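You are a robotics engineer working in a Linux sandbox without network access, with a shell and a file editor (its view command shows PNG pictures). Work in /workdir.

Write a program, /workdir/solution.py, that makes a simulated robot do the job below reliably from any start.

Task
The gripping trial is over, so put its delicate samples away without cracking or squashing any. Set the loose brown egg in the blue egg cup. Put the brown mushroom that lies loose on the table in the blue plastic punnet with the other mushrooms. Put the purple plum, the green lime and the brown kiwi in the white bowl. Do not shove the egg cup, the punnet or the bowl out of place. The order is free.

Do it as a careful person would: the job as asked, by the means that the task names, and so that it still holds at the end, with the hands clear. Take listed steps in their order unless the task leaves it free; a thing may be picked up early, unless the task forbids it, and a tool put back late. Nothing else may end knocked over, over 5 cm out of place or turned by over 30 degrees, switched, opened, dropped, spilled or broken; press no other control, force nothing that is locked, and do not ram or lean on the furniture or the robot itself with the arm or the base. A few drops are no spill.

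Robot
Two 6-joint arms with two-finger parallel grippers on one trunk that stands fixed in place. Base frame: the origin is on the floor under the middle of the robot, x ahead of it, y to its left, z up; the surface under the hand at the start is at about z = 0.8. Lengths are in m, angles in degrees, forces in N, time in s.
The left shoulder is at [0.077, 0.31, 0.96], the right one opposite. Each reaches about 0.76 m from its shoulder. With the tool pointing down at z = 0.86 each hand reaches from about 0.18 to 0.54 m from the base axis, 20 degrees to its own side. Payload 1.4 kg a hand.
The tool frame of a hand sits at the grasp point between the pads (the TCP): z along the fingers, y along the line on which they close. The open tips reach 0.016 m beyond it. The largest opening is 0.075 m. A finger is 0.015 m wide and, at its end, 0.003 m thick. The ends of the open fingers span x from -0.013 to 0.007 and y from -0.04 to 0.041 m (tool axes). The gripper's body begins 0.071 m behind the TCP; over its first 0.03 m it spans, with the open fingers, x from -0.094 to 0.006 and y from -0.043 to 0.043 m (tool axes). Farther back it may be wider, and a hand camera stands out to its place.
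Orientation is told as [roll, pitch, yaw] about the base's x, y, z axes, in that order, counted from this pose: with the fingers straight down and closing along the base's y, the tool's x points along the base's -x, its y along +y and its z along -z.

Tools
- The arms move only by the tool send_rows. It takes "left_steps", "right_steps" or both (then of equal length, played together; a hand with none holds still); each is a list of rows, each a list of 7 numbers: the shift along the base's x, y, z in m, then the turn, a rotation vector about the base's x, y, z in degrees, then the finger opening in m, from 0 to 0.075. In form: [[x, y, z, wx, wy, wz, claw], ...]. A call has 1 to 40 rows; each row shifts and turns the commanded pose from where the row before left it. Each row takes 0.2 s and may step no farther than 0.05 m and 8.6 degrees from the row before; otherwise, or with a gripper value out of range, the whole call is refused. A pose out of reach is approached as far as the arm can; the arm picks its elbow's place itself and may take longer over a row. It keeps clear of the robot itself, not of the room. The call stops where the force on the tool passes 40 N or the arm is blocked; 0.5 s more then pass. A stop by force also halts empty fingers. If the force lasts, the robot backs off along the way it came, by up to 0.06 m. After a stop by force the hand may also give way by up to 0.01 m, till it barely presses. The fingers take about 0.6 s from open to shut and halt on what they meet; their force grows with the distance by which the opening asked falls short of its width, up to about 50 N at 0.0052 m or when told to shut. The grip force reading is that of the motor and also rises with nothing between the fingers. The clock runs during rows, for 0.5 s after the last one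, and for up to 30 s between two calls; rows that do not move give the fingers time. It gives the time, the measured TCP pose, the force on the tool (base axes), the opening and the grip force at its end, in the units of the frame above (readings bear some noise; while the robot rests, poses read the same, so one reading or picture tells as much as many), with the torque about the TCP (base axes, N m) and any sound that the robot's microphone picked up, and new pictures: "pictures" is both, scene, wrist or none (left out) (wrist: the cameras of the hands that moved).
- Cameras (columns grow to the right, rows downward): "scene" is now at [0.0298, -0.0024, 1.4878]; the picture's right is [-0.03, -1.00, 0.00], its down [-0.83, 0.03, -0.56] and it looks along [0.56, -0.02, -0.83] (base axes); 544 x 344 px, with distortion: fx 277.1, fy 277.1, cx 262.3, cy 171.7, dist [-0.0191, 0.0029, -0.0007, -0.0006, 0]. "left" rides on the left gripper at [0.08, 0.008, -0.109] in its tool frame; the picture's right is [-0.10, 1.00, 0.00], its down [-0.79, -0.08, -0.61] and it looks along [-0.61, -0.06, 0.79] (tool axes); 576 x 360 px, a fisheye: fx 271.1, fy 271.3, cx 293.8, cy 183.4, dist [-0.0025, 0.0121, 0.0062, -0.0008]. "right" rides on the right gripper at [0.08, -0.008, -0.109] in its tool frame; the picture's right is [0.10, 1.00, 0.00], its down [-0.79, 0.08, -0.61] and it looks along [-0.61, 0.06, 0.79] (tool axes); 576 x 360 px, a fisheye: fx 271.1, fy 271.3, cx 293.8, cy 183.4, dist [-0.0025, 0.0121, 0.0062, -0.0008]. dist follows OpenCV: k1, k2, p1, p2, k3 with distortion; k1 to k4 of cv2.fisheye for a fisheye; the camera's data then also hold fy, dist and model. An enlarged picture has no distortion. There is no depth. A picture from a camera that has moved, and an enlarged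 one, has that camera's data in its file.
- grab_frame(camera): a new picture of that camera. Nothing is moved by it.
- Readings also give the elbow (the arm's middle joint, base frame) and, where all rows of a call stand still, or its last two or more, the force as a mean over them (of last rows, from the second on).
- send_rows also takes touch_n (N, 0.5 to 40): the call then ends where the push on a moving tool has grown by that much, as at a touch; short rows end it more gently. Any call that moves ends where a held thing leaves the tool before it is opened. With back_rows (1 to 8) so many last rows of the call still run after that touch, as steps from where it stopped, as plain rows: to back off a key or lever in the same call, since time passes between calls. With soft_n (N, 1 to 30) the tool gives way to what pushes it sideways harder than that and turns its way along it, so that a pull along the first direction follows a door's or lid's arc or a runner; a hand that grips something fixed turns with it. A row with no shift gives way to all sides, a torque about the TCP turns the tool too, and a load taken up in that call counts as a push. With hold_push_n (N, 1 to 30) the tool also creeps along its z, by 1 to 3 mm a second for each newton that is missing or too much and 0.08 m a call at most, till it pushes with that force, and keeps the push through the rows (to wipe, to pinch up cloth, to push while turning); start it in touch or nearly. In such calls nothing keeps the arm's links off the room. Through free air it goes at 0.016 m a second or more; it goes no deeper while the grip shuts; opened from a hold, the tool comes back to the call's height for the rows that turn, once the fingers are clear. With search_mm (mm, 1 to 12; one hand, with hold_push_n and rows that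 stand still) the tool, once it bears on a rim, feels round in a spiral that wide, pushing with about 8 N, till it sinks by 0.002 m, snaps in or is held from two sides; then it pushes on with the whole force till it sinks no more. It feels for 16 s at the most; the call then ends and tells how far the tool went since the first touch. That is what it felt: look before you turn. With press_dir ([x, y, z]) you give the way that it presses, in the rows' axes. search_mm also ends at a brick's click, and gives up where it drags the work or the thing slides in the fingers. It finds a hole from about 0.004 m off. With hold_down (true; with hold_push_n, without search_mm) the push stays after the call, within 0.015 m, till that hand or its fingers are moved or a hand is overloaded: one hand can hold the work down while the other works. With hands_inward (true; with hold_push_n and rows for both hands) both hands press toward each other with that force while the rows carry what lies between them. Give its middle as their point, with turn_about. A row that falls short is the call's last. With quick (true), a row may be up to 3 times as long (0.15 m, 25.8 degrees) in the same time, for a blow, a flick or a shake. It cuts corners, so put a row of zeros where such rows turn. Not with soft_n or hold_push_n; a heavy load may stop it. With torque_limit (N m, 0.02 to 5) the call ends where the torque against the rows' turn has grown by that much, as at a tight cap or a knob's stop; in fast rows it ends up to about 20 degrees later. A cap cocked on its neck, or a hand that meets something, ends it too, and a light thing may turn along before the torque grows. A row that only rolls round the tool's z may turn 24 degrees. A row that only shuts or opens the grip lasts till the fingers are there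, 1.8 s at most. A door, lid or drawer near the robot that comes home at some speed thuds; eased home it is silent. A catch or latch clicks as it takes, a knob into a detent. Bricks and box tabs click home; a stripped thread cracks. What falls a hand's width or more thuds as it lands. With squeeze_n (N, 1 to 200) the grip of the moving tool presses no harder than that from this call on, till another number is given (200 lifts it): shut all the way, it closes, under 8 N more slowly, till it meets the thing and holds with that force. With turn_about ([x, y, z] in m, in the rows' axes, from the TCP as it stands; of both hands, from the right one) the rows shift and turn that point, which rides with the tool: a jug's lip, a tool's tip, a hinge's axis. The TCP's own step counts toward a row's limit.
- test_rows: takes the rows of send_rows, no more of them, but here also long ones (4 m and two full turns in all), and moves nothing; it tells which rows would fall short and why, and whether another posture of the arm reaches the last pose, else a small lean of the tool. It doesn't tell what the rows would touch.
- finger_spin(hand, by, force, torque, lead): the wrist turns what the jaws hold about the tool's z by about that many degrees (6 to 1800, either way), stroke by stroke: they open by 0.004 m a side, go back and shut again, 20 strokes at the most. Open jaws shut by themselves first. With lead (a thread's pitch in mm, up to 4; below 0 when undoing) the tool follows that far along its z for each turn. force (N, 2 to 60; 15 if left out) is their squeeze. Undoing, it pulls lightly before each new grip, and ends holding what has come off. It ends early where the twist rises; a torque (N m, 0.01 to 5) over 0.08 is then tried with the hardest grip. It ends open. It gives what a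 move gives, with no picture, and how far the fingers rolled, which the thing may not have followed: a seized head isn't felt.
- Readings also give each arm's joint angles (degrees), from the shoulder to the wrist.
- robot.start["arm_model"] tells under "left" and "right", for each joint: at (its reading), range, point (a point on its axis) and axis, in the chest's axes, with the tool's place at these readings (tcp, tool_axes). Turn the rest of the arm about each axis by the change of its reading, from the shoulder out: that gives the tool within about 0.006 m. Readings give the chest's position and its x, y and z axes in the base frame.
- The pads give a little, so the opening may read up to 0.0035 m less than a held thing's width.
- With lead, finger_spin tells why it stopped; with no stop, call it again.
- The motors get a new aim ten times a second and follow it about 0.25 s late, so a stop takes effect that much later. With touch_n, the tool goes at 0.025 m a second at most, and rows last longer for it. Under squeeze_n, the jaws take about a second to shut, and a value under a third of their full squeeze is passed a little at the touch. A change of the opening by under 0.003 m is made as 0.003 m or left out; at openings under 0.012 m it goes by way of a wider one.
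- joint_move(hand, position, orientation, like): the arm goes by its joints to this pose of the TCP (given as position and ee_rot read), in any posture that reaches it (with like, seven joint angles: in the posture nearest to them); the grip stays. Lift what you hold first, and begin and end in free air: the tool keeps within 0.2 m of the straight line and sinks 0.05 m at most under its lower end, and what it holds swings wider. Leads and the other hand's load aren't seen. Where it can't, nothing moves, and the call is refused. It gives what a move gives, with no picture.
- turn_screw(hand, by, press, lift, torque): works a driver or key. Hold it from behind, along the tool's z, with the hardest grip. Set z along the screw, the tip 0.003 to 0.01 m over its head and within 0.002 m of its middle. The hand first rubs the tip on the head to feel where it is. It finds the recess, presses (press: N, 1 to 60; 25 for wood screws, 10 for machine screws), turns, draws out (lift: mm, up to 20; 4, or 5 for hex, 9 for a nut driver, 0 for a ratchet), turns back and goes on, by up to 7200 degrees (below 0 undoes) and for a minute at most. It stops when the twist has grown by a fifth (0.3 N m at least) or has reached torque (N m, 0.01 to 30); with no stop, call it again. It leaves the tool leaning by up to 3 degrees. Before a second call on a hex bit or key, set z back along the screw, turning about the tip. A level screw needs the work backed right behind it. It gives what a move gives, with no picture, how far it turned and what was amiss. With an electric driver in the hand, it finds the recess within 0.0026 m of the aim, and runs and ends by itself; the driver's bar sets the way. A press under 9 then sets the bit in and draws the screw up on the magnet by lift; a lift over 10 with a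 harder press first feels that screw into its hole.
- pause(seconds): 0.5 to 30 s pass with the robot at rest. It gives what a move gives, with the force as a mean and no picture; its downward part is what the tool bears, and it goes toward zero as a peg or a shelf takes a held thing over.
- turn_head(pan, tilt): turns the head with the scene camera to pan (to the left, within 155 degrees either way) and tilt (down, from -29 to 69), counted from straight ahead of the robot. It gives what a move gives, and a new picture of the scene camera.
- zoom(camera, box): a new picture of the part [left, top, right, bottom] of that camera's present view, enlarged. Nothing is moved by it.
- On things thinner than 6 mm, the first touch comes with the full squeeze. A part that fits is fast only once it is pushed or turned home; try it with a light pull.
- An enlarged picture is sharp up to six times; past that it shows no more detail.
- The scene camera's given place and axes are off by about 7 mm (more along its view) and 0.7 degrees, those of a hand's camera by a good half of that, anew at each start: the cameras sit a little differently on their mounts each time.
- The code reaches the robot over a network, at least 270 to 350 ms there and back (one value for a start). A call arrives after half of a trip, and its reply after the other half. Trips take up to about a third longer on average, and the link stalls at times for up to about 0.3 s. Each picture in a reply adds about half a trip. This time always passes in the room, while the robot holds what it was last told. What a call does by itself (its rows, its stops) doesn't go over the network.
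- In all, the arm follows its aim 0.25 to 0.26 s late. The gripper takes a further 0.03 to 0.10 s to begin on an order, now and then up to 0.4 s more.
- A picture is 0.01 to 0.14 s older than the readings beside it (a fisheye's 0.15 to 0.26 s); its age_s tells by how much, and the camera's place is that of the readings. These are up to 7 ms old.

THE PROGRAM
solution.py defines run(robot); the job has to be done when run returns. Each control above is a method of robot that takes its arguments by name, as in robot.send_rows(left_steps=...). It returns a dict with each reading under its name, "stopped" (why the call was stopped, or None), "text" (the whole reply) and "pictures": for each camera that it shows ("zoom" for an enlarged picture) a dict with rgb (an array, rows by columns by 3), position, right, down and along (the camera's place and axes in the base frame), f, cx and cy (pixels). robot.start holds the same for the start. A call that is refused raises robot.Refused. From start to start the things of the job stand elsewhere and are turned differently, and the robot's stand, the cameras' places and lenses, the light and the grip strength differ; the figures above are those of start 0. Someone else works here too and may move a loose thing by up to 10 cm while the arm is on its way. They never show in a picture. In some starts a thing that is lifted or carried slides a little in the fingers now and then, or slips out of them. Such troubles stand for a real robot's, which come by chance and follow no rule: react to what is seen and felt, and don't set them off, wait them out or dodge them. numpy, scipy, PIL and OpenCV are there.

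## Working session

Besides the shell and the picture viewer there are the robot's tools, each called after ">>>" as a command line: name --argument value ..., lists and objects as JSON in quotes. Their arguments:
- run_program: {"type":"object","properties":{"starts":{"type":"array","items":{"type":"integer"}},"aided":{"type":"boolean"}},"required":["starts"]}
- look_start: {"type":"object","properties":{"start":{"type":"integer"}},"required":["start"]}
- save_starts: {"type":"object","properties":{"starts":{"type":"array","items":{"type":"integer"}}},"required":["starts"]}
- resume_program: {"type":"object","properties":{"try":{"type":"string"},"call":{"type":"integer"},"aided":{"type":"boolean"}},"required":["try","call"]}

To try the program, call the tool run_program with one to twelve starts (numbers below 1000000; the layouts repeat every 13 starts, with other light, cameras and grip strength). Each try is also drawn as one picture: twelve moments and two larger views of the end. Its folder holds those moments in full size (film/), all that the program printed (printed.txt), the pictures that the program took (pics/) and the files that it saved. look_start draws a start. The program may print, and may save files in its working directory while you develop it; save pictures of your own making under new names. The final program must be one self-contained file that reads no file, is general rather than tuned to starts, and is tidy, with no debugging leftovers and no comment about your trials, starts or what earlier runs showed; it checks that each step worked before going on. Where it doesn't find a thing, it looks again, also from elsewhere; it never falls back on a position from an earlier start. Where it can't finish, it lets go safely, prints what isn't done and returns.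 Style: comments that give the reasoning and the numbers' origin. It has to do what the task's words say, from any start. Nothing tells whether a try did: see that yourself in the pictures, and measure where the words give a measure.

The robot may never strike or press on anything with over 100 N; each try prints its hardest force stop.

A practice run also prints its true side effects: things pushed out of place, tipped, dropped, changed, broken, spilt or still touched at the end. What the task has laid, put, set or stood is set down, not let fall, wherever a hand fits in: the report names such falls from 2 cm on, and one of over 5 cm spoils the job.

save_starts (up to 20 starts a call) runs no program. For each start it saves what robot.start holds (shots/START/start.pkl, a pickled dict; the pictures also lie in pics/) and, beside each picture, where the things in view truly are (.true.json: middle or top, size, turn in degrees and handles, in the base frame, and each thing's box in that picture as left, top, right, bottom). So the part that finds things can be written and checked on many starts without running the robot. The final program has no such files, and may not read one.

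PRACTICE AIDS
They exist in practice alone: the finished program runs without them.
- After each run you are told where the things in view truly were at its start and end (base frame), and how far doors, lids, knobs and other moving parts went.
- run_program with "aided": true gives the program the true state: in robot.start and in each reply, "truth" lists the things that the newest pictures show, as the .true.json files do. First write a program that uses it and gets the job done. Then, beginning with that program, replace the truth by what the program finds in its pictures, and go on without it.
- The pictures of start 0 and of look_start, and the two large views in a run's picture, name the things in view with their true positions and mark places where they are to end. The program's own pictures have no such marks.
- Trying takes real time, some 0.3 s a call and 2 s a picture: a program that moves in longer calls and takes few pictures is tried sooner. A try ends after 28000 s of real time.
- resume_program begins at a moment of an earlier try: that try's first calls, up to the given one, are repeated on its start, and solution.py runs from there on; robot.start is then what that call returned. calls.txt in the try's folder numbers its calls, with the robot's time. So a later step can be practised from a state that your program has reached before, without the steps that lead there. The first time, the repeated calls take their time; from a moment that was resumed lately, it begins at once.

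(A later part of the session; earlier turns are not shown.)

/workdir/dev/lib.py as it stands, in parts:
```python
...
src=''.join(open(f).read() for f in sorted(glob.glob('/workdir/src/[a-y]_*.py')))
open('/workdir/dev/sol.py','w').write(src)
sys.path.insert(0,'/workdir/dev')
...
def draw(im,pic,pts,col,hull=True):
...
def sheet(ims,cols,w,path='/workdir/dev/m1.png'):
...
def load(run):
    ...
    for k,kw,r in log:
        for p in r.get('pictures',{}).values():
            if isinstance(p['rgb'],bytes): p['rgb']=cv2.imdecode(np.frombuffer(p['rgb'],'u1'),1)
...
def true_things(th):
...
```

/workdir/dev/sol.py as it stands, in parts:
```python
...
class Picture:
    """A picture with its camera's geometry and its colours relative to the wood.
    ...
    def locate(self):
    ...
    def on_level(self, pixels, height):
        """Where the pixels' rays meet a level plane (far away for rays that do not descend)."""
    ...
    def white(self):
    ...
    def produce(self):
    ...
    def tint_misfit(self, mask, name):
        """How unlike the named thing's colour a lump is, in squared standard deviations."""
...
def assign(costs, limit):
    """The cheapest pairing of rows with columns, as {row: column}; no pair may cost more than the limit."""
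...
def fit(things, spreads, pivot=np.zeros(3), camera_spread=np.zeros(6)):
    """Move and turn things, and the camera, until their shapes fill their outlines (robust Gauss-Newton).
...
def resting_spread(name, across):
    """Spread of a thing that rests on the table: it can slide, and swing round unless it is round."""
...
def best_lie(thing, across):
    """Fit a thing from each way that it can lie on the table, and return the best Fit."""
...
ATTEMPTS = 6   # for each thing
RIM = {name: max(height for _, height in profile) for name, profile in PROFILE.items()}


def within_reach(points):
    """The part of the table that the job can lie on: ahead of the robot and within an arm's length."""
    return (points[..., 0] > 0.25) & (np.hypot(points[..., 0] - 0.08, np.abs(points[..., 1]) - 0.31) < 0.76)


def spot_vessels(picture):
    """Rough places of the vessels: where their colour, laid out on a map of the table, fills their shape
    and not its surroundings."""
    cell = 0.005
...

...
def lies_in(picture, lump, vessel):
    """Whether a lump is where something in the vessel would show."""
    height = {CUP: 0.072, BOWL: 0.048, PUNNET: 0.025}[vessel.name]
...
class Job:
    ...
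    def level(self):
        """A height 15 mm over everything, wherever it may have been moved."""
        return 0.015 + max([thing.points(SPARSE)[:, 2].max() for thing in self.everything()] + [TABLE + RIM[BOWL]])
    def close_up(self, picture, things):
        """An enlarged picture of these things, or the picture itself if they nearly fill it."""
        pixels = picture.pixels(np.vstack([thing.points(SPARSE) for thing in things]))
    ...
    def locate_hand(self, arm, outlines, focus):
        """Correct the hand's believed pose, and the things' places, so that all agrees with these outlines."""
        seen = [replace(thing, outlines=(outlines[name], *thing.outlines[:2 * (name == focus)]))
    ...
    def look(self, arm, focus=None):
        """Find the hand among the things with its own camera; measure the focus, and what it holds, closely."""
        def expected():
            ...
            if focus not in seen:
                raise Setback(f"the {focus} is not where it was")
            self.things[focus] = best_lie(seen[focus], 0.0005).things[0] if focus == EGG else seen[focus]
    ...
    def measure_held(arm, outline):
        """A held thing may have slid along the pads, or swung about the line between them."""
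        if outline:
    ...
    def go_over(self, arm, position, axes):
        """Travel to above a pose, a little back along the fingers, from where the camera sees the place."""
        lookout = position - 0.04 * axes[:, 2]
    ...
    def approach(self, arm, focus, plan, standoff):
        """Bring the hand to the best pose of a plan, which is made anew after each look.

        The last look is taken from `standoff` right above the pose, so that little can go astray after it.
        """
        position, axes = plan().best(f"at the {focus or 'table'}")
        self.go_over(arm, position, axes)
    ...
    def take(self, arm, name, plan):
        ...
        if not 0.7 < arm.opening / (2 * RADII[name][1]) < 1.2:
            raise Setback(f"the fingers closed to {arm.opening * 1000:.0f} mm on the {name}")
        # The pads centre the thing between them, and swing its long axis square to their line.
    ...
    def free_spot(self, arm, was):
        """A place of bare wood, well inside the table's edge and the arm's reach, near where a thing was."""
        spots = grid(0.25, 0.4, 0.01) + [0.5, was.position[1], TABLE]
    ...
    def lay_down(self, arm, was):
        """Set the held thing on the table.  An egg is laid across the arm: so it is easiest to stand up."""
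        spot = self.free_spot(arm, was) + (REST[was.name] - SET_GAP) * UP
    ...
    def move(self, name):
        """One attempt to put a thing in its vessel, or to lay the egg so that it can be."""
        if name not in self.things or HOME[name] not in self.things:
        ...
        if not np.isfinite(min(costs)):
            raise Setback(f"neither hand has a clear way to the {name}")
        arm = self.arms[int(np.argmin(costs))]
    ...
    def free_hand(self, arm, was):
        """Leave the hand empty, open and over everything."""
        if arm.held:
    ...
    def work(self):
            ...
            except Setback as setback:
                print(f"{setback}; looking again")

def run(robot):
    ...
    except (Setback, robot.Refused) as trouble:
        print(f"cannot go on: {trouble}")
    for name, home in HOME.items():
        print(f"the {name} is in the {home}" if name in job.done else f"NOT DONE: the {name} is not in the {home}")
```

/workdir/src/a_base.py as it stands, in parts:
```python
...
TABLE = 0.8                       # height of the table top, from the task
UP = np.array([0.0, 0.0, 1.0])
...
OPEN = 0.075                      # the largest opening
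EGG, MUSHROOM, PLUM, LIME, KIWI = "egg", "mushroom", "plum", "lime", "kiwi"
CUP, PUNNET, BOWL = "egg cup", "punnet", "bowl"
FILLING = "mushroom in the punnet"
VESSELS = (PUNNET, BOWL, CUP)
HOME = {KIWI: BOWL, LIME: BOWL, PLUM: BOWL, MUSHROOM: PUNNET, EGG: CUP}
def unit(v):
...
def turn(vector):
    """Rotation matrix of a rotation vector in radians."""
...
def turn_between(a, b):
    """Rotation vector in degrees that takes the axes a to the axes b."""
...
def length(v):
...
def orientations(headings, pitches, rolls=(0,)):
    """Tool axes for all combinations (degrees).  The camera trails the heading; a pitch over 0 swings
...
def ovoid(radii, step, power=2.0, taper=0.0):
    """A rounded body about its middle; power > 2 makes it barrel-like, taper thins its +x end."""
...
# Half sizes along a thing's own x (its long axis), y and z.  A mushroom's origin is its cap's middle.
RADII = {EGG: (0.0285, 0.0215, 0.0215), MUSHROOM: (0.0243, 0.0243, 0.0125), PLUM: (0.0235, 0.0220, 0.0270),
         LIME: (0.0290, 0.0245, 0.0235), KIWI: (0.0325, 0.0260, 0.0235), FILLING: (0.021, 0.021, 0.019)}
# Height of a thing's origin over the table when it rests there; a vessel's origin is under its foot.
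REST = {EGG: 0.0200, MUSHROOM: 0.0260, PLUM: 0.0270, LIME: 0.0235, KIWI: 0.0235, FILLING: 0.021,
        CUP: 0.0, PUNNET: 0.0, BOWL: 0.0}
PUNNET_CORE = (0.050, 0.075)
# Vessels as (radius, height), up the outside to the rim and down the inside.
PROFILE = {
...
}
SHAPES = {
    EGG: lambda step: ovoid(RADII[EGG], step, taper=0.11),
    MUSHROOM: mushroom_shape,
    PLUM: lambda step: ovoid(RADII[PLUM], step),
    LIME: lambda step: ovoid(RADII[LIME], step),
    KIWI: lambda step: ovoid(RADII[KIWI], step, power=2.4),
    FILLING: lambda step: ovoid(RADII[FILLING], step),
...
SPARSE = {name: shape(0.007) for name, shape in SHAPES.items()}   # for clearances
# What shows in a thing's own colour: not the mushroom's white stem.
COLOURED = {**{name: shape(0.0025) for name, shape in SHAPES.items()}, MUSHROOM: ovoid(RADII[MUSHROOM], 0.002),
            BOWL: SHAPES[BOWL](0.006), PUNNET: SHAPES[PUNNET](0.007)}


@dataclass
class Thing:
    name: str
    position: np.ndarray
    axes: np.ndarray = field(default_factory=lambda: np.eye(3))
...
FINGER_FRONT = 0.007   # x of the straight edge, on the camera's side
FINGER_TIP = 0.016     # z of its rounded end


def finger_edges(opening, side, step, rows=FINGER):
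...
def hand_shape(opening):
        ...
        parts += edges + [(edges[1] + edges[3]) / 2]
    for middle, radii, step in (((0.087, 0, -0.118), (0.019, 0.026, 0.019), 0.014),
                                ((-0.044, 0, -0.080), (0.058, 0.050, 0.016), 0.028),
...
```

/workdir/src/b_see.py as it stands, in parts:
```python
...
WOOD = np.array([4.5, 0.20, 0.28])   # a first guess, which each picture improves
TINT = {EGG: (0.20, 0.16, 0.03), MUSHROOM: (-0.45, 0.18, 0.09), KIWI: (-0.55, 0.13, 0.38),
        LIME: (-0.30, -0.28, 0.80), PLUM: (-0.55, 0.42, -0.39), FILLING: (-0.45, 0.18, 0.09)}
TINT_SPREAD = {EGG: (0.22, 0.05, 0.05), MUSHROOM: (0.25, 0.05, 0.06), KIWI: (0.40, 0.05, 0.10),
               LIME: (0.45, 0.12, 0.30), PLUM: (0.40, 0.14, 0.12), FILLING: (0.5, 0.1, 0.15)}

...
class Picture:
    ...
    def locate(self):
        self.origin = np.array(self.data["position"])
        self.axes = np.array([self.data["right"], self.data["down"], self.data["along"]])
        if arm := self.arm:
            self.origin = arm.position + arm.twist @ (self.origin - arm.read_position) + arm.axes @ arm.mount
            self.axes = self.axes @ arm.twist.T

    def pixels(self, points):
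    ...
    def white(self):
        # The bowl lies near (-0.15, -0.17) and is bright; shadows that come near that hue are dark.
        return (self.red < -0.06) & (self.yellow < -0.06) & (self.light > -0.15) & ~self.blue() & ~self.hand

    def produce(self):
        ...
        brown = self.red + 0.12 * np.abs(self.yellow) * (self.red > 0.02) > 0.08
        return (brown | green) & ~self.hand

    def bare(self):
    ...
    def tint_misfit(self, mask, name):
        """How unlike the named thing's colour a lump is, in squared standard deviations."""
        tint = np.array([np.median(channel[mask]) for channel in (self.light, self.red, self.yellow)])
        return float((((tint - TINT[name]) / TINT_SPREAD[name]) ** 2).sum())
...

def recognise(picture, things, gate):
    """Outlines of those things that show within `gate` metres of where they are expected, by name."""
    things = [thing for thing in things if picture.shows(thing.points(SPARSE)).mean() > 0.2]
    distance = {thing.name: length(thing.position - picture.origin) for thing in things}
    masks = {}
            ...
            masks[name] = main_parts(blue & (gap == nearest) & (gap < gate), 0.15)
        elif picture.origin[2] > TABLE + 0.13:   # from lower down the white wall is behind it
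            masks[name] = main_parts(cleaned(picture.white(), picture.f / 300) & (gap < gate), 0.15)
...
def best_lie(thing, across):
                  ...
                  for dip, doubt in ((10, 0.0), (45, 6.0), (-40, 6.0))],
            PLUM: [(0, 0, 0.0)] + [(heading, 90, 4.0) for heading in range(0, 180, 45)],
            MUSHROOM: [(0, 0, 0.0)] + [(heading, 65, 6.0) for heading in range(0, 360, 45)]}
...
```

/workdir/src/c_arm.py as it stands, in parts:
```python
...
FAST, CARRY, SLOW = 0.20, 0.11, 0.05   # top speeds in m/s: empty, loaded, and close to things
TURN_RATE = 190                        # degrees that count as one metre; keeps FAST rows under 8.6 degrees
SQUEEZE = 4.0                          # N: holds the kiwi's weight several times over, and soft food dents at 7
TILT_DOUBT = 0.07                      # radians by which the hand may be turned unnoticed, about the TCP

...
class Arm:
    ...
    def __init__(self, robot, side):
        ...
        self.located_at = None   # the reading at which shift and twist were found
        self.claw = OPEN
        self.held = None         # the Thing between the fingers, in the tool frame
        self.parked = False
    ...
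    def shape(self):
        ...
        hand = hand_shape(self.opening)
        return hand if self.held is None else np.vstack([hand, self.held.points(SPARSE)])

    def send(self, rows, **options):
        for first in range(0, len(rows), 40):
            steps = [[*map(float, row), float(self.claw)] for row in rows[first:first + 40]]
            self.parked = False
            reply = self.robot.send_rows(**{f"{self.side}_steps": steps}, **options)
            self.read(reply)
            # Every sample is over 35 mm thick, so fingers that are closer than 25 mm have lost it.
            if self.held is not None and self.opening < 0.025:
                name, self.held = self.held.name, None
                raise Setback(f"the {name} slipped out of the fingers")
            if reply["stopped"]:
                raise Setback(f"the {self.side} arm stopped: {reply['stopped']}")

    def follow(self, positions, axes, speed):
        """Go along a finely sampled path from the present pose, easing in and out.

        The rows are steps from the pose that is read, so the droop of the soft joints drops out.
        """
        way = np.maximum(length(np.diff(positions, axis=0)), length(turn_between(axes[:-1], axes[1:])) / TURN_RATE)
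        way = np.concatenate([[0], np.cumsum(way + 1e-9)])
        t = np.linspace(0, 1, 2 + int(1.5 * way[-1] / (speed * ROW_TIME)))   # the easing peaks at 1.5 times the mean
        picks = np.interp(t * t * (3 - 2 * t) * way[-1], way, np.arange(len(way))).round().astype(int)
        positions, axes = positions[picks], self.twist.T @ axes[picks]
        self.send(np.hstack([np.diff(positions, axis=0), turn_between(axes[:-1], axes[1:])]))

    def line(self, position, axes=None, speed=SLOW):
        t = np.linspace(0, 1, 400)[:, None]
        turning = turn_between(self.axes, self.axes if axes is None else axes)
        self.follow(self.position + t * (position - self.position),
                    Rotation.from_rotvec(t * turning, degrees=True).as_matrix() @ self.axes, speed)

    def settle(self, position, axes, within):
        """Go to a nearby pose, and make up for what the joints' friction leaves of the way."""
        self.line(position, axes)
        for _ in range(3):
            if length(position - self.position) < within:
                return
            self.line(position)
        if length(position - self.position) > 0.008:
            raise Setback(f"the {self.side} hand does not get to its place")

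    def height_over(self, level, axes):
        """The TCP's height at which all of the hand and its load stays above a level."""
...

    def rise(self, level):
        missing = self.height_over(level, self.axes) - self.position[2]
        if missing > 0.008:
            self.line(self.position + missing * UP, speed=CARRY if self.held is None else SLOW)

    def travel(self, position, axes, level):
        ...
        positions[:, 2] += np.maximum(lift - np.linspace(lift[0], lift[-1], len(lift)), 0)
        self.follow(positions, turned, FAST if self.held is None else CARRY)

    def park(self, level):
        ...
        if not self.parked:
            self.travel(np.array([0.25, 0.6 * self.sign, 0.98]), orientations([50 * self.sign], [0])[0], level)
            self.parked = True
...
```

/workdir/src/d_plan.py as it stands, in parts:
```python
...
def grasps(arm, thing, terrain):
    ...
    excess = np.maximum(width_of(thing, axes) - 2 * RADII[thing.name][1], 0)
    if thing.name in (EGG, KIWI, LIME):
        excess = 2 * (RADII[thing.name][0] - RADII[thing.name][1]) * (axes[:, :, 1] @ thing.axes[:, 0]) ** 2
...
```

```bash
cd /workdir; cp -r src src_v1; python - <<'E'
import re
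def sub(path, pairs):
    s=open(path).read()
    for a,b in pairs:
        assert s.count(a)==1,(path,a[:60],s.count(a))
        s=s.replace(a,b)
    open(path,'w').write(s)
sub('src/a_base.py',[
('''RADII = {EGG: (0.0285, 0.0215, 0.0215), MUSHROOM: (0.0243, 0.0243, 0.0125), PLUM: (0.0235, 0.0220, 0.0270),
         LIME: (0.0290, 0.0245, 0.0235), KIWI: (0.0325, 0.0260, 0.0235), FILLING: (0.021, 0.021, 0.019)}''',
'''RADII = {EGG: (0.0284, 0.0208, 0.0208), MUSHROOM: (0.0243, 0.0243, 0.0125), PLUM: (0.0275, 0.0242, 0.0238),
         LIME: (0.0283, 0.0238, 0.0230), KIWI: (0.0325, 0.0260, 0.0225), FILLING: (0.019, 0.019, 0.017)}'''),
('''REST = {EGG: 0.0200, MUSHROOM: 0.0260, PLUM: 0.0270, LIME: 0.0235, KIWI: 0.0235, FILLING: 0.021,
        CUP: 0.0, PUNNET: 0.0, BOWL: 0.0}
''',''),
('''# Height of a thing's origin over the table when it rests there; a vessel's origin is under its foot.
''',''),
('''# Vessels as (radius, height), up the outside to the rim and down the inside.''',
 '''# Vessels as (radius, height) from the middle of the foot, up the outside to the rim and down the inside.'''),
('taper=0.11','taper=0.17'),
('ovoid(RADII[PLUM], step)','ovoid(RADII[PLUM], step, power=2.4)'),
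('ovoid(RADII[LIME], step)','ovoid(RADII[LIME], step, power=2.6)'),
('ovoid(RADII[KIWI], step, power=2.4)','ovoid(RADII[KIWI], step, power=2.9)'),
('''# What shows in a thing's own colour: not the mushroom's white stem.
COLOURED = {**{name: shape(0.0025) for name, shape in SHAPES.items()}, MUSHROOM: ovoid(RADII[MUSHROOM], 0.002),
            BOWL: SHAPES[BOWL](0.006), PUNNET: SHAPES[PUNNET](0.007)}''',
'''# What shows in a thing's own colour: not the mushroom's white stem, nor the bowl's outside, which mirrors the wood.
COLOURED = {**{name: shape(0.0025) for name, shape in SHAPES.items()}, MUSHROOM: ovoid(RADII[MUSHROOM], 0.002),
            BOWL: lathe(PROFILE[BOWL][5:8], 0.004), PUNNET: SHAPES[PUNNET](0.007)}'''),
('''FINGER_TIP = 0.016     # z of its rounded end
''','''FINGER_TIP = 0.016     # z of its rounded end
CAMERA = np.array([0.087, 0.0, -0.118])   # the middle of the hand camera's housing
'''),
('(((0.087, 0, -0.118), (0.019','((CAMERA, (0.019'),
])
sub('src/b_see.py',[
('''TINT = {EGG: (0.20, 0.16, 0.03), MUSHROOM: (-0.45, 0.18, 0.09), KIWI: (-0.55, 0.13, 0.38),
        LIME: (-0.30, -0.28, 0.80), PLUM: (-0.55, 0.42, -0.39), FILLING: (-0.45, 0.18, 0.09)}
TINT_SPREAD = {EGG: (0.22, 0.05, 0.05), MUSHROOM: (0.25, 0.05, 0.06), KIWI: (0.40, 0.05, 0.10),
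               LIME: (0.45, 0.12, 0.30), PLUM: (0.40, 0.14, 0.12), FILLING: (0.5, 0.1, 0.15)}''',
'''TINT = {EGG: (-0.28, 0.16, 0.04), MUSHROOM: (-0.90, 0.18, 0.10), KIWI: (-0.90, 0.13, 0.35),
        LIME: (-0.70, -0.27, 0.78), PLUM: (-1.00, 0.37, -0.30), FILLING: (-0.70, 0.18, 0.10)}
TINT_SPREAD = {EGG: (0.22, 0.05, 0.05), MUSHROOM: (0.22, 0.05, 0.06), KIWI: (0.35, 0.05, 0.09),
               LIME: (0.45, 0.12, 0.30), PLUM: (0.40, 0.13, 0.13), FILLING: (0.5, 0.1, 0.15)}'''),
('(self.light > -0.15) & ~self.blue()','(self.light > -0.45) & ~self.blue()'),
('''        return (brown | green) & ~self.hand
''','''        mask = brown | green
        if self.held:   # its side towards the palm is black
            near = gap_to(self.cover(self.held.points(SPARSE))) < 0.015 * self.scale(self.held.position)
            mask |= near & (self.light < -1.6) & ~self.blue()
        return mask & ~self.hand
'''),
('''        self.axes = np.array([self.data["right"], self.data["down"], self.data["along"]])
        if arm := self.arm:
''','''        self.axes = np.array([self.data["right"], self.data["down"], self.data["along"]])
        self.held = None
        if arm := self.arm:
            self.held = arm.held and arm.held.out_of(arm.position, arm.axes)
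'''),
('''        tint = np.array([np.median(channel[mask])''','''        if self.held and name == self.held.name:
            return 0.0
        tint = np.array([np.median(channel[mask])'''),
('''def recognise(picture, things, gate):
    """Outlines of those things that show within `gate` metres of where they are expected, by name."""
''','''def recognise(picture, things, gate):
    """Outlines of those things that show within `gate` metres of where they are expected, by name."""
    things = things + [picture.held] if picture.held else things
'''),
('''        elif picture.origin[2] > TABLE + 0.13:   # from lower down the white wall is behind it''',
 '''        elif picture.origin[2] > BOWL_VIEW:'''),
('''

@dataclass
class Outline:''','''BOWL_VIEW = TABLE + 0.135   # to a camera below this height the bowl merges with the white wall behind it


@dataclass
class Outline:'''),
('''            PLUM: [(0, 0, 0.0)] + [(heading, 90, 4.0) for heading in range(0, 180, 45)],''',
 '''            PLUM: level + [(0, 90, 0.0)],'''),
])
s=open('src/c_arm.py').read()
a=s.index('    def send(self');b=s.index('    def height_over')
s=s[:a]+'''    def send(self, rows, **options):
        # A row may step 0.05 m and 8.6 degrees, and a call may have 40 rows.
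        parts = 1 + np.maximum(length(rows[:, :3]) / 0.049, length(rows[:, 3:]) / 8.5).astype(int)
        rows = np.repeat(rows / parts[:, None], parts, 0)
        for first in range(0, len(rows), 40):
            steps = [[*map(float, row), float(self.claw)] for row in rows[first:first + 40]]
            self.parked = False
            reply = self.robot.send_rows(**{f"{self.side}_steps": steps}, **options)
            self.read(reply)
            # Every sample is over 35 mm thick, so fingers that are closer than 25 mm have lost it.
            if self.held and self.opening < 0.025:
                name, self.held = self.held.name, None
                raise Setback(f"the {name} slipped out of the fingers")
            if reply["stopped"]:
                raise Setback(f"the {self.side} arm stopped: {reply['stopped']}")

    def follow(self, positions, axes, speed):
        """Go along a finely sampled path from the present pose, easing in and out.

        Through friction each joint trails its aim, so the aim leads by that play, on the side to which the
        joint is moving.  Left alone, a change of direction would cost the tool up to 15 mm.
        """
        way = np.maximum(length(np.diff(positions, axis=0)), length(turn_between(axes[:-1], axes[1:])) / TURN_RATE)
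        way = np.concatenate([[0], np.cumsum(way + 1e-9)])
        t = np.linspace(0, 1, 2 + int(1.5 * way[-1] / (speed * ROW_TIME)))   # the easing peaks at 1.5 times the mean
        picks = np.interp(t * t * (3 - 2 * t) * way[-1], way, np.arange(len(way))).round().astype(int)
        joints, leads = self.joints(positions[picks], axes[picks]), [self.lead]
        for step in np.diff(joints, axis=0):
            leads.append(np.clip(leads[-1] + 6 * step, -PLAY, PLAY))
        positions, axes = self.kinematics.poses(joints + leads)
        self.lead = leads[-1]
        self.send(np.hstack([np.diff(positions, axis=0), turn_between(axes[:-1], axes[1:])]))
        # What a joint falls short is partly chance, and partly more lead than was reckoned with.
        self.lead = self.lead + np.clip(0.4 * (joints[-1] - self.joints(self.position, self.axes)), -PLAY, PLAY)

    def line(self, position, axes=None, speed=SLOW, early=1):
        """Go straight to a pose; with `early` > 1, make the turn and the level part of the way first."""
        t = np.linspace(0, 1, 400)[:, None]
        ahead = 1 - (1 - t) ** early
        turning = turn_between(self.axes, self.axes if axes is None else axes)
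        self.follow(self.position + np.hstack([ahead, ahead, t]) * (position - self.position),
                    Rotation.from_rotvec(ahead * turning, degrees=True).as_matrix() @ self.axes, speed)

    def descend(self, position, axes, within):
        """Come down on a pose, and make up for what the joints leave of the way."""
        self.line(position, axes, early=4)
        for _ in range(3):
            if length(position - self.position) < within:
                return
            self.line(position)
        if length(position - self.position) > 0.008:
            raise Setback(f"the {self.side} hand does not get to its place")

'''+s[b:]
open('src/c_arm.py','w').write(s)
sub('src/c_arm.py',[
('''TURN_RATE = 190                        # degrees that count as one metre; keeps FAST rows under 8.6 degrees
''','''TURN_RATE = 190                        # degrees that count as one metre; keeps FAST rows under 8.6 degrees
PLAY = np.array([0.2, 0.75, 0.5, 0.35, 0.35, 0.3])   # degrees by which each joint stops short of its aim, as measured
'''),
('''        self.claw = OPEN
''','''        self.lead = np.zeros(6)  # degrees by which the joints' aims are ahead of their readings
        self.claw = OPEN
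'''),
('hand if self.held is None else np.vstack([hand, self.held.points(SPARSE)])','np.vstack([hand, self.held.points(SPARSE)]) if self.held else hand'),
('speed=CARRY if self.held is None else SLOW','speed=SLOW if self.held else CARRY'),
('FAST if self.held is None else CARRY','CARRY if self.held else FAST'),
('''self.travel(np.array([0.25, 0.6 * self.sign, 0.98]), orientations([50 * self.sign], [0])[0], level)''',
 '''axes = self.twist @ orientations([55 * self.sign], [12])[0]
            self.travel(self.shift + [0.26, 0.62 * self.sign, 0.98], axes, level)'''),
])
E
grep -n "REST" src/*.py dev/tail.py; cat dev/plan0.py | head -40
```

```text
src/e_job.py:121:            return [Thing(FILLING, picture.on_level(lump.middle, TABLE + REST[FILLING]))
src/e_job.py:295:        spot = self.free_spot(arm, was) + (REST[was.name] - SET_GAP) * UP
import sys;sys.path.insert(0,'dev')
from kin import *
import pickle,json
np.set_printoptions(precision=3,suppress=True,linewidth=150)
st=pickle.load(open('shots/0/start.pkl','rb'))
A={h:Arm(st['arm_model'][h],np.array(st['chest position'])) for h in('left','right')}
def hand(op):
    pts=[]
    for z,xb,th in ((.016,-.006,.003),(0,-.018,.008),(-.02,-.037,.017),(-.035,-.052,.024),(-.05,-.075,.035),(-.062,-.098,.035)):
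        for x in (.007,(xb+.007)/2,xb):
            for y in (op/2,op/2+th):
                for s in(1,-1): pts.append((x,s*y,z,0))
    pts+=[(.087,0,-.118,.02),(.05,0,-.122,.006),(-.044,0,-.12,.03),(-.044,0,-.18,.05),(-.085,0,-.1,.02)]
    return np.array(pts)
def orient(yaw,pitch,roll):
    # yaw about z, roll about heading, pitch (forward +) about the closing axis
    e=np.stack(np.broadcast_arrays(yaw,roll,-np.asarray(pitch)),-1).astype(float)
    return Rot.from_euler('ZXY',e.reshape(-1,3),degrees=True).as_matrix()@DOWN, e.reshape(-1,3)
def low(P,R,H): return (P[2]+R[:,2,:]@H[:,:3].T-H[:,3])[:,H[:,2]<-0.01].min(1)-0.8
H=hand(0.062)
def eggplan(egg,ayaw,cup,arm):
    y,p,r=np.meshgrid([ayaw,ayaw+180],np.arange(-45,50,5),np.arange(-30,31,10),indexing='ij')
    R1,e1=orient(y,p,r); P1=np.array([*egg,0.822])
    ok1=(arm.margin(P1,R1)>5)&(arm.margin(P1+[0,0,.06],R1)>5)&(low(P1,R1,H)>0.012)
    y,p=np.meshgrid(np.arange(-180,180,10),np.arange(-70,71,5),indexing='ij')
    R2,e2=orient(y,p,0*y); P2=np.array([*cup,0.875])
    ok2=(arm.margin(P2,R2)>5)&(arm.margin(P2+[0,0,.05],R2)>5)&(low(P2,R2,H)>0.022)
    if not ok1.any() or not ok2.any(): return None
    d=np.abs(np.abs(e1[ok1][:,2,None]-e2[ok2][None,:,2])-90)
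    c=d+0.1*np.abs(e1[ok1][:,1,None])+0.05*np.abs(e1[ok1][:,2,None])
    i,j=np.unravel_index(c.argmin(),c.shape)
    return d[i,j],e1[ok1][i],e2[ok2][j]
for egg,cup in (((.486,.345),(.469,.204)),((.606,.235),(.597,.389)),((.626,.366),(.639,.443)),((.412,.438),(.432,.351)),((.47,.333),(.667,.366)),((.522,.222),(.644,.322))):
    print(egg,cup)
    for a in range(-90,90,20): print('  ',a,eggplan(egg,a,cup,A['left']))
```

```bash
cd /workdir; cat > src/e_job.py <<'E'


# ---------------------------------------------------------------------------------------------------
# Finding things in a picture of the whole table
# ---------------------------------------------------------------------------------------------------

def within_reach(points):
    """The part of the table that the job can lie on: ahead of the robot and within an arm's length."""
    return (points[..., 0] > 0.25) & (np.hypot(points[..., 0] - 0.08, np.abs(points[..., 1]) - 0.31) < 0.76)


def spot_vessels(picture):
    """Rough places of the vessels: where their colour, laid out on a map of the table, fills their shape
    and not its surroundings."""
    cell = 0.005
    x, y = np.mgrid[0.2:0.95:cell, -0.9:0.9:cell]
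    patch = cell * (np.indices((57, 57)) - 28)
    radius = np.hypot(*patch)

    def match(name, mask, height, inside, around):
        places = np.dstack([x, y, np.full_like(x, TABLE + height)])
        u, v = np.moveaxis(picture.pixels(places).astype(np.float32), 2, 0)
        laid_out = cv2.remap(mask.astype(np.float32), u, v, cv2.INTER_LINEAR)
        score = cv2.filter2D(laid_out, -1, inside / inside.sum() - around / around.sum()) * within_reach(places)
        return score.max(), Thing(name, places.reshape(-1, 3)[score.argmax()] - height * UP)

    blue, punnets = picture.blue(), []
    for heading in np.radians(np.arange(-90, 90, 10)):
        axes = turn(heading * UP)
        beyond = (np.abs(np.tensordot(patch, axes[:2, :2], (0, 0))) - PUNNET_CORE).max(2) - 0.015
        score, punnet = match(PUNNET, blue, 0.040, np.abs(beyond + 0.015) < 0.015, np.abs(beyond - 0.015) < 0.010)
        punnets.append((score, replace(punnet, axes=axes)))
    bowl = match(BOWL, picture.white(), 0.066, np.abs(radius - 0.062) < 0.012, np.abs(radius - 0.090) < 0.010)
    found = {thing.name: thing for score, thing in (max(punnets, key=lambda pair: pair[0]), bowl) if score > 0.4}
    if PUNNET in found:
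        blue &= gap_to(picture.cover(found[PUNNET].points(COLOURED))) > 0.008 * picture.scale(found[PUNNET].position)
    score, cup = match(CUP, blue, 0.025, radius < 0.024, np.abs(radius - 0.050) < 0.010)
    return {**found, CUP: cup} if score > 0.25 else found


def lies_in(picture, lump, vessel):
    """Whether a lump is where something in the vessel would show."""
    if vessel.name == CUP:   # only what is in the cup can cover its mouth
        mouth = picture.pixels(vessel.position + RIM[CUP] * UP)
        return length(mouth - lump.middle) < lump.radius
    height = 0.048 if vessel.name == BOWL else 0.025
    off = ((picture.on_level(lump.middle, TABLE + height) - vessel.position) @ vessel.axes)[:2]
    return length(off) < 0.062 if vessel.name == BOWL else (np.abs(off) < np.array(PUNNET_CORE) + 0.008).all()


def spot_loose(picture, vessels, last_seen):
    """Rough places of the things that lie on the table."""
    lumps, middles = [], []
    for lump in picture.lumps(picture.produce(), 0.011 * picture.scale([0.75, 0.0, TABLE])):
        middle = picture.on_level(lump.middle, TABLE + 0.023)
        if within_reach(middle) and not any(lies_in(picture, lump, vessel) for vessel in vessels):
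            lumps.append(lump)
            middles.append(middle)
    # All five show a circle of about 23 mm radius, unless they are partly hidden.  Egg and mushroom are
    # alike in the shade, so it also counts that things mostly stay where they were.
    costs = [[picture.tint_misfit(lump.mask, name) + (np.log(lump.radius / picture.scale(middle) / 0.023) / 0.2) ** 2
              + min((length(middle - last_seen.get(name, middle)) / 0.03) ** 2, 5)
              for lump, middle in zip(lumps, middles)] for name in HOME]
    names = list(HOME)
    return {names[i]: Thing(names[i], middles[j]) for i, j in assign(costs, 24).items()}


def spot_contents(picture, vessel, handled):
    """What is in a vessel.  `handled` tells where each thing that has been picked up was last seen."""
    least = 0.008 * picture.scale(vessel.position)
    if vessel.name == PUNNET:
        mouth = lathe([(0.006, RIM[PUNNET])], 0.01, PUNNET_CORE) @ vessel.axes.T + vessel.position
        middles = [picture.on_level(lump.middle, TABLE + 0.019)
                   for lump in picture.lumps(picture.cover(mouth) & ~picture.blue() & ~picture.hand, least)]
        # The mushrooms are all alike; no other can be within 35 mm of where ours was let go.
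        return [Thing(MUSHROOM if length((middle - handled.get(MUSHROOM, np.inf))[:2]) < 0.035 else FILLING, middle)
                for middle in middles]
    names = [name for name in handled if HOME[name] == vessel.name]
    lumps = [lump for lump in picture.lumps(picture.produce(), least) if lies_in(picture, lump, vessel)]
    costs = [[picture.tint_misfit(lump.mask, name) + (lump.radius / least - 2.8) ** 2 for lump in lumps]
             for name in names]
    found = []
    for i, j in assign(costs, 30).items():
        middle = picture.on_level(lumps[j].middle, TABLE + (0.064 if vessel.name == CUP else 0.040))
        thing = Thing(names[i], middle, turn([0, -np.pi / 2 * (vessel.name == CUP), 0]))
        if outline := picture.outline(lumps[j].mask):
            thing = fit([replace(thing, outlines=(outline,))], [[0.01, 0.01, 0.004, 0.5, 0.5, 1.0]]).things[0]
        found.append(thing)
    return found


# ---------------------------------------------------------------------------------------------------
# The job
# ---------------------------------------------------------------------------------------------------

ATTEMPTS = 6   # for each thing


class Job:
    def __init__(self, robot):
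        self.robot = robot
        self.arms = [Arm(robot, side) for side in ("left", "right")]
        self.things = {}      # by name: the vessels, and what lies loose on the table
        self.contents = {name: [] for name in VESSELS}   # what is in each vessel, told from the vessel's foot
        self.measured = {}    # rough place and fitted shape of each thing that has been left alone since
        self.last_seen = {}   # places
        self.handled = set()  # things that have been picked up
        self.done = set()     # and are seen in their vessel
        self.overview = None
        self.egg_turns = 0

    # ----- what is where ---------------------------------------------------------------------------

    def everything(self, but=None):
        things = [thing for thing in self.things.values() if thing.name != but]
        for name, contents in self.contents.items():
            if vessel := self.things.get(name):
                things += [thing.out_of(vessel.position, np.eye(3)) for thing in contents]
        return things

    def level(self):
        """A height 15 mm over everything, wherever it may have been moved."""
        return 0.015 + max([thing.points(SPARSE)[:, 2].max() for thing in self.everything()] + [TABLE + RIM[BOWL]])

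    def close_up(self, picture, things):
        """An enlarged picture of these things, or the picture itself if they nearly fill it."""
        pixels = picture.pixels(np.vstack([thing.points(SPARSE) for thing in things]))
        margin = 0.014 * picture.scale(things[0].position)
        low, high = np.clip([pixels.min(0) - margin, pixels.max(0) + margin], 0, picture.size[::-1])
        if (high - low).max() > 0.85 * picture.size[0] or (high - low).min() < 8:
            return picture
        reply = self.robot.zoom(camera=picture.arm.side if picture.arm else "scene",
                                box=[int(value) for value in (*low, *high)])
        return Picture(reply["pictures"]["zoom"], picture.wood, picture.arm)

    def measure(self, picture, rough):
        """Fit the shapes of newly spotted things to enlarged pictures, unless they still lie as they did."""
        for name, guess in rough.items():
            if name in self.things:
                continue
            if name not in self.measured or length(self.measured[name][0] - guess.position) > 0.004:
                near = self.close_up(picture, [guess])
                outline = recognise(near, list({**rough, **self.things}.values()), 0.03).get(name)
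                thing = best_lie(replace(guess, outlines=(outline,)), 0.015).things[0] if outline else guess
                self.measured[name] = guess.position, thing
                if name in VESSELS:
                    self.contents[name] = self.contents_of(thing, near)
            self.things[name] = self.measured[name][1]

    def contents_of(self, vessel, picture):
        found = spot_contents(picture, vessel, {name: self.last_seen[name] for name in self.handled})
        return [thing.into(vessel.position, np.eye(3)) for thing in found]

    def views(self):
        """Pictures of the table: from the head with the arms out of the way, then from each hand, held high,
        looking ahead and across."""
        for arm in self.arms:
            arm.park(self.level())
        self.overview = Picture(self.robot.turn_head(pan=0, tilt=52)["pictures"]["scene"])
        yield self.overview
        for arm in self.arms:
            for x, heading, pitch in ((0.42, 0, 20), (0.54, -65, 30)):
                axes = orientations([heading * arm.sign], [pitch])[0]
                arm.travel(np.array([x, 0.28 * arm.sign, 1.0]), axes, self.level())
                yield self.look(arm)
            arm.park(self.level())

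    def survey(self):
        """Look from one place after another, until each thing is seen on the table or in its vessel."""
        for picture in self.views():
            if picture is self.overview:
                self.things, self.done = {}, set()
            self.measure(picture, spot_vessels(picture))
            vessels = {name: self.things[name] for name in VESSELS if name in self.things}
            loose = spot_loose(picture, vessels.values(), self.last_seen)
            self.measure(picture, {name: thing for name, thing in loose.items() if name not in self.done})
            self.last_seen.update({name: thing.position for name, thing in self.things.items()})
            for name in self.handled - self.done - set(self.things):
                if home := vessels.get(HOME[name]):
                    contents = self.contents_of(home, picture) if picture.arm else self.contents[home.name]
                    if any(thing.name == name for thing in contents):
                        self.contents[home.name] = max(self.contents[home.name], contents, key=len)
                        self.done.add(name)
            if self.done | set(self.things) >= {*HOME, *VESSELS}:
                return

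    def locate_hand(self, arm, outlines, focus):
        """Correct the hand's believed pose, and the things' places, so that all agrees with these outlines."""
        seen = [replace(thing, outlines=(outlines[name], *thing.outlines[:2 * (name == focus)]))
                for name, thing in self.things.items() if name in outlines]
        if not seen:
            return {}
        # The scene camera places things against each other to about 3 mm.
        result = fit(seen, [resting_spread(thing.name, 0.003) for thing in seen], arm.position, arm.doubt())
        arm.shift, arm.twist = arm.shift + result.shift, result.twist @ arm.twist
        return {thing.name: thing for thing, miss in zip(result.things, result.misses) if miss < 0.002}

    def look(self, arm, focus=None):
        """Find the hand among the things with its own camera; measure the focus, and what it holds, closely."""
        wide = Picture(self.robot.grab_frame(camera=arm.side)["pictures"][arm.side], arm.wood, arm)
        arm.wood = wide.wood
        self.locate_hand(arm, recognise(wide, self.everything(), 0.025 + 3 * arm.doubt()[0]), None)
        wide.locate()
        outlines = recognise(wide, self.everything(), 0.02)
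        subjects = [thing for thing in (self.things.get(focus), wide.held) if thing]
        if subjects and (near := self.close_up(wide, subjects)) is not wide:
            sharp = recognise(near, self.everything(), 0.02)
            outlines.update({thing.name: sharp[thing.name] for thing in subjects if thing.name in sharp})
        if arm.held:
            self.measure_held(arm, outlines.get(arm.held.name))
        seen = self.locate_hand(arm, outlines, focus)
        arm.located_at = arm.read_position, arm.read_axes
        self.things.update({name: replace(thing, outlines=self.things[name].outlines) for name, thing in seen.items()})
        if focus:
            if focus not in seen:
                raise Setback(f"the {focus} is not where it was")
            self.things[focus] = best_lie(seen[focus], 0.0005).things[0] if focus == EGG else seen[focus]
        wide.locate()
        return wide

    @staticmethod
    def measure_held(arm, outline):
        """A held thing may have slid along the pads, or swung about the line between them."""
        if outline:
            outline = Outline((outline.origin - arm.position) @ arm.axes, outline.rays @ arm.axes, outline.blur)
            result = fit([replace(arm.held, outlines=(outline,))], [[0.005, 0.001, 0.005, 0.05, 0.1, 0.05]])
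            if result.misses[0] < 0.002:
                arm.held = result.things[0]

    # ----- taking and putting ----------------------------------------------------------------------

    def go_over(self, arm, position, axes, focus):
        """Travel to above a pose, a little back along the fingers, from where the camera sees the place."""
        lookout = position - 0.04 * axes[:, 2]
        lookout[2] = max(position[2] + 0.05, arm.height_over(self.level(), axes))
        if focus == BOWL:
            lookout[2] = max(lookout[2], BOWL_VIEW + 0.025 - axes[2] @ CAMERA)
        arm.travel(lookout, axes, self.level())

    def approach(self, arm, focus, plan, standoff, within):
        """Bring the hand to the best pose of a plan, which is made anew after each look.

        The last look is taken from `standoff` right above the pose, so that little can go astray after it.
        With no standoff, the look from above everything has to do.
        """
        purpose = f"at the {focus or 'table'}"
        position, axes = plan().best(purpose)
        self.go_over(arm, position, axes, focus)
        for _ in range(6):
            self.look(arm, focus)
            poses = plan()
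            # A change of mind has to pay for itself.
            poses.costs += (np.minimum((length(turn_between(axes, poses.axes)) / 9) ** 2, 8)
                            + np.minimum((length(poses.positions - position) / 0.012) ** 2, 4))
            position, axes = poses.best(purpose)
            way, turning = position + standoff * UP - arm.position, length(turn_between(arm.axes, axes))
            if turning > 20 or length(way[:2]) > 0.06:
                self.go_over(arm, position, axes, focus)
            elif not standoff or (length(way) < 0.012 and turning < 8):
                arm.descend(position, axes, within)
                return
            else:
                if length(way[:2]) > 0.015:
                    arm.rise(self.level())
                arm.line(position + standoff * UP, axes, CARRY, early=8)
        raise Setback(f"the hand does not come to rest {purpose}")

    def terrain(self, name, but=None):
        return Terrain(self.everything(but), self.things[name].position)

    def grasps(self, arm, name):
        return grasps(arm, self.things[name], self.terrain(name, but=name))

    def egg_grasps(self, arm):
        return egg_grasps(arm, self.things[EGG], self.things[CUP], self.terrain(EGG, but=EGG),
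                          self.terrain(CUP, but=EGG))

    def placings(self, arm, held):
        home = HOME[held.name]
        return placings_in(arm, held, self.things[home], self.contents[home], self.terrain(home, but=held.name))

    def take(self, arm, name, plan):
        self.measured.pop(name, None)
        arm.claw = approach_opening(self.things[name])
        self.approach(arm, name, plan, 0.035, 0.004)
        arm.fingers(0.0)
        thing = self.things.pop(name).into(arm.position, arm.axes)
        # The pads give by up to 3.5 mm.  Much less than that means a grip on the very edge, or on nothing.
        if not -0.009 < arm.opening - width_of(thing, np.eye(3)) < 0.006:
            raise Setback(f"the fingers closed to {arm.opening * 1000:.0f} mm on the {name}")
        # The pads centre the thing between them, and swing its long axis square to their line.
        thing.position[1] = 0
        if name != MUSHROOM:
            thing.axes = turn(np.cross(thing.axes[:, 0], unit(thing.axes[:, 0] * [1, 0, 1]))) @ thing.axes
        arm.held = thing
        self.handled.add(name)
        self.measured.pop(HOME[name], None)
        arm.rise(self.level())

    def release(self, arm):
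        self.last_seen[arm.held.name] = arm.held.out_of(arm.position, arm.axes).position
        arm.held = None
        arm.fingers(min(OPEN, arm.opening + RELEASE_PLAY + 0.002))
        arm.rise(self.level(), SLOW)

    def put(self, arm):
        # The bowl is roomy and has to be seen from high up.  The cup is only 3 mm wider than the egg.
        home = HOME[arm.held.name]
        standoff, within = {BOWL: (0.0, 0.005), PUNNET: (0.035, 0.003), CUP: (0.024, 0.002)}[home]
        self.approach(arm, home, lambda: self.placings(arm, arm.held), standoff, within)
        self.release(arm)

    def free_spot(self, arm, was):
        """A place of bare wood, well inside the table's edge and the arm's reach, near where a thing was."""
        spots = grid(0.25, 0.4, 0.01) + [0.5, was.position[1], TABLE]
        picture = self.overview
        bare = picture.bare() | (gap_to(picture.cover(was.points(SPARSE))) < 4)
        u, v = np.clip(picture.pixels(spots), 0, np.array(picture.size[::-1]) - 1).astype(int).T
        clear = gap_to(~ndimage.binary_closing(bare, iterations=2))[v, u] / picture.scale(was.position)
        apart = np.min([length(spots[:, None, :2] - thing.points(SPARSE)[::5, :2]).min(1)
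                        for thing in self.everything()], 0)
        # With the tool pointing down, the arm has most freedom about 0.42 m from its shoulder.
        costs = (((length((spots - arm.kinematics.base)[:, :2]) - 0.42) / 0.05) ** 2
                 + 30 * np.exp(-clear / 0.018) + 30 * np.exp(-apart / 0.03) + length(spots - was.position) / 0.04)
        return spots[(costs + 100 * (clear < 0.025)).argmin()]

    def lay_down(self, arm, was):
        """Set the held thing on the table.  An egg is laid across the arm: so it is easiest to stand up."""
        spot = self.free_spot(arm, was) + 0.016 * UP
        axes = orientations(bearing(arm, spot) + np.arange(-130, 131, 5), np.arange(-40, 56, 5), (-14, -7, 0, 7, 14))

        def plan():
            lie = axes @ arm.held.axes
            if was.name == EGG:
                outward = unit((spot - arm.kinematics.base) * [1, 1, 0])
                costs = ((lie[:, 2, 0] + 0.17) / 0.15) ** 2 + (lie[:, :, 0] @ outward / 0.3) ** 2
            else:
                costs = 60 * (1 - lie[:, 2] @ was.axes[2])
            return placings(arm, arm.held, spot[None], axes, costs[None], Terrain(self.everything(), spot))

        self.approach(arm, None, plan, 0.03, 0.004)
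        self.release(arm)

    def cost_with(self, arm, name):
        if name == EGG:
            return self.egg_grasps(arm).least()
        poses = self.grasps(arm, name)
        if not np.isfinite(poses.least()):
            return np.inf
        return poses.least() + self.placings(arm, self.things[name].into(*poses.best(name))).least()

    def move(self, name):
        """One attempt to put a thing in its vessel, or to lay the egg so that it can be."""
        was, upend = self.things[name], name == EGG
        costs = [self.cost_with(arm, name) for arm in self.arms]
        if upend and min(costs) > 22 + 15 * self.egg_turns:
            upend, costs = False, [self.grasps(arm, name).least() for arm in self.arms]
            self.egg_turns += 1
        if not np.isfinite(min(costs)):
            raise Setback(f"neither hand has a clear way to the {name}")
        arm = self.arms[int(np.argmin(costs))]
        try:
            self.take(arm, name, lambda: self.egg_grasps(arm) if upend else self.grasps(arm, name))
            if upend or name != EGG:
                self.put(arm)
        finally:
            self.free_hand(arm, was)

    def free_hand(self, arm, was):
        """Leave the hand empty, open and over everything."""
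        if arm.held:
            self.lay_down(arm, was)
        elif arm.claw == 0:
            arm.fingers(approach_opening(was))
        arm.rise(self.level())

    def work(self):
        attempts = dict.fromkeys(HOME, 0)
        while True:
            self.survey()
            # What has failed waits for the others, which may be in its way.  The egg is last by HOME's
            # order: the hand has to swing low and wide to stand it up.
            waiting = [name for name in HOME if {name, HOME[name]} <= set(self.things) and attempts[name] < ATTEMPTS]
            if not waiting:
                return
            name = min(waiting, key=lambda name: attempts[name] // 2)
            attempts[name] += 1
            try:
                self.move(name)
            except Setback as setback:
                print(f"{setback}; looking again")


def run(robot):
    job = Job(robot)
    try:
        job.work()
    except (Setback, robot.Refused) as trouble:
        print(f"cannot go on: {trouble}")
    for name, home in HOME.items():
        print(f"the {name} is in the {home}" if name in job.done else f"NOT DONE: the {name} is not in the {home}")
E
python - <<'E'
import sys;sys.path.insert(0,'/workdir/dev')
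open('/workdir/dev/ed.py','w').write('''def sub(path, pairs):
    path='/workdir/'+path;s=open(path).read()
    for a,b in pairs:
        assert s.count(a)==1,(path,a[:60],s.count(a))
        s=s.replace(a,b)
    open(path,'w').write(s)
''')
from ed import sub
sub('src/a_base.py',[('''SHAPES = {''','''RIM = {name: max(height for _, height in profile) for name, profile in PROFILE.items()}
SHAPES = {''')])
sub('src/c_arm.py',[('early=4)','early=8)'),
('''    def rise(self, level):''','''    def rise(self, level, speed=CARRY):'''),
('speed=SLOW if self.held else CARRY','speed=SLOW if self.held else speed')])
sub('src/d_plan.py',[('if thing.name in (EGG, KIWI, LIME):','if thing.name != MUSHROOM:')])
E
cd dev; cat > t.py <<'E'
from lib import *
for k in range(0,40):
    r=pickle.load(open(f'/workdir/shots/{k}/start.pkl','rb'));W=true_things(json.load(open(f'/workdir/shots/{k}/pics/000_scene.true.json'))['things'])
    p=Picture(r['pictures']['scene']);V=spot_vessels(p);L=spot_loose(p,V.values(),{});A={**V,**L}
    bad=[f"{n[:5]}:"+('MISS' if n not in A else 'extra%s'%(A[n].position[:2]*1000) if n not in W else '%d,%d'%tuple((A[n].position-W[n].position)[:2]*1000)) for n in [*VESSELS,*HOME] if (n in A)!=(n in W) or (n in A and length((A[n].position-W[n].position)[:2])>.028)]
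    if bad: print(k,*bad)
E
python t.py
```

```text
0 plum:MISS
1 egg c:MISS egg:-28,-21
2 plum:MISS
3 egg c:MISS
6 lime:MISS
11 plum:MISS
13 lime:MISS plum:MISS
14 egg c:MISS
15 plum:MISS
16 egg c:MISS
19 lime:MISS
24 plum:MISS
26 lime:MISS plum:MISS
27 egg c:MISS lime:36,5 plum:30,7
28 punne:21,44 egg c:97,-212 kiwi:28,1 plum:MISS
29 egg c:MISS
31 punne:13,50 egg c:42,-250
32 lime:MISS
35 bowl:-24,14 plum:-22,21
36 plum:21,-25
37 plum:MISS
38 plum:32,-12
39 lime:MISS plum:MISS
```

```bash
cd /workdir/dev; cat > v2.py <<'E'
from lib import *
ims=[]
for k in map(int,sys.argv[1:]):
    r=pickle.load(open(f'/workdir/shots/{k}/start.pkl','rb'))
    p=Picture(r['pictures']['scene']);V=spot_vessels(p);L=spot_loose(p,V.values(),{})
    im=np.ascontiguousarray(r['pictures']['scene']['rgb'][...,::-1]);im[p.blue()]=(255,0,255)
    for t in {**V,**L}.values(): draw(im,p,t.points(SPARSE),(0,255,0))
    ims.append(im)
sheet(ims,2,544)
E
python v2.py 28 31 27 35
```

```text
(no output)
```

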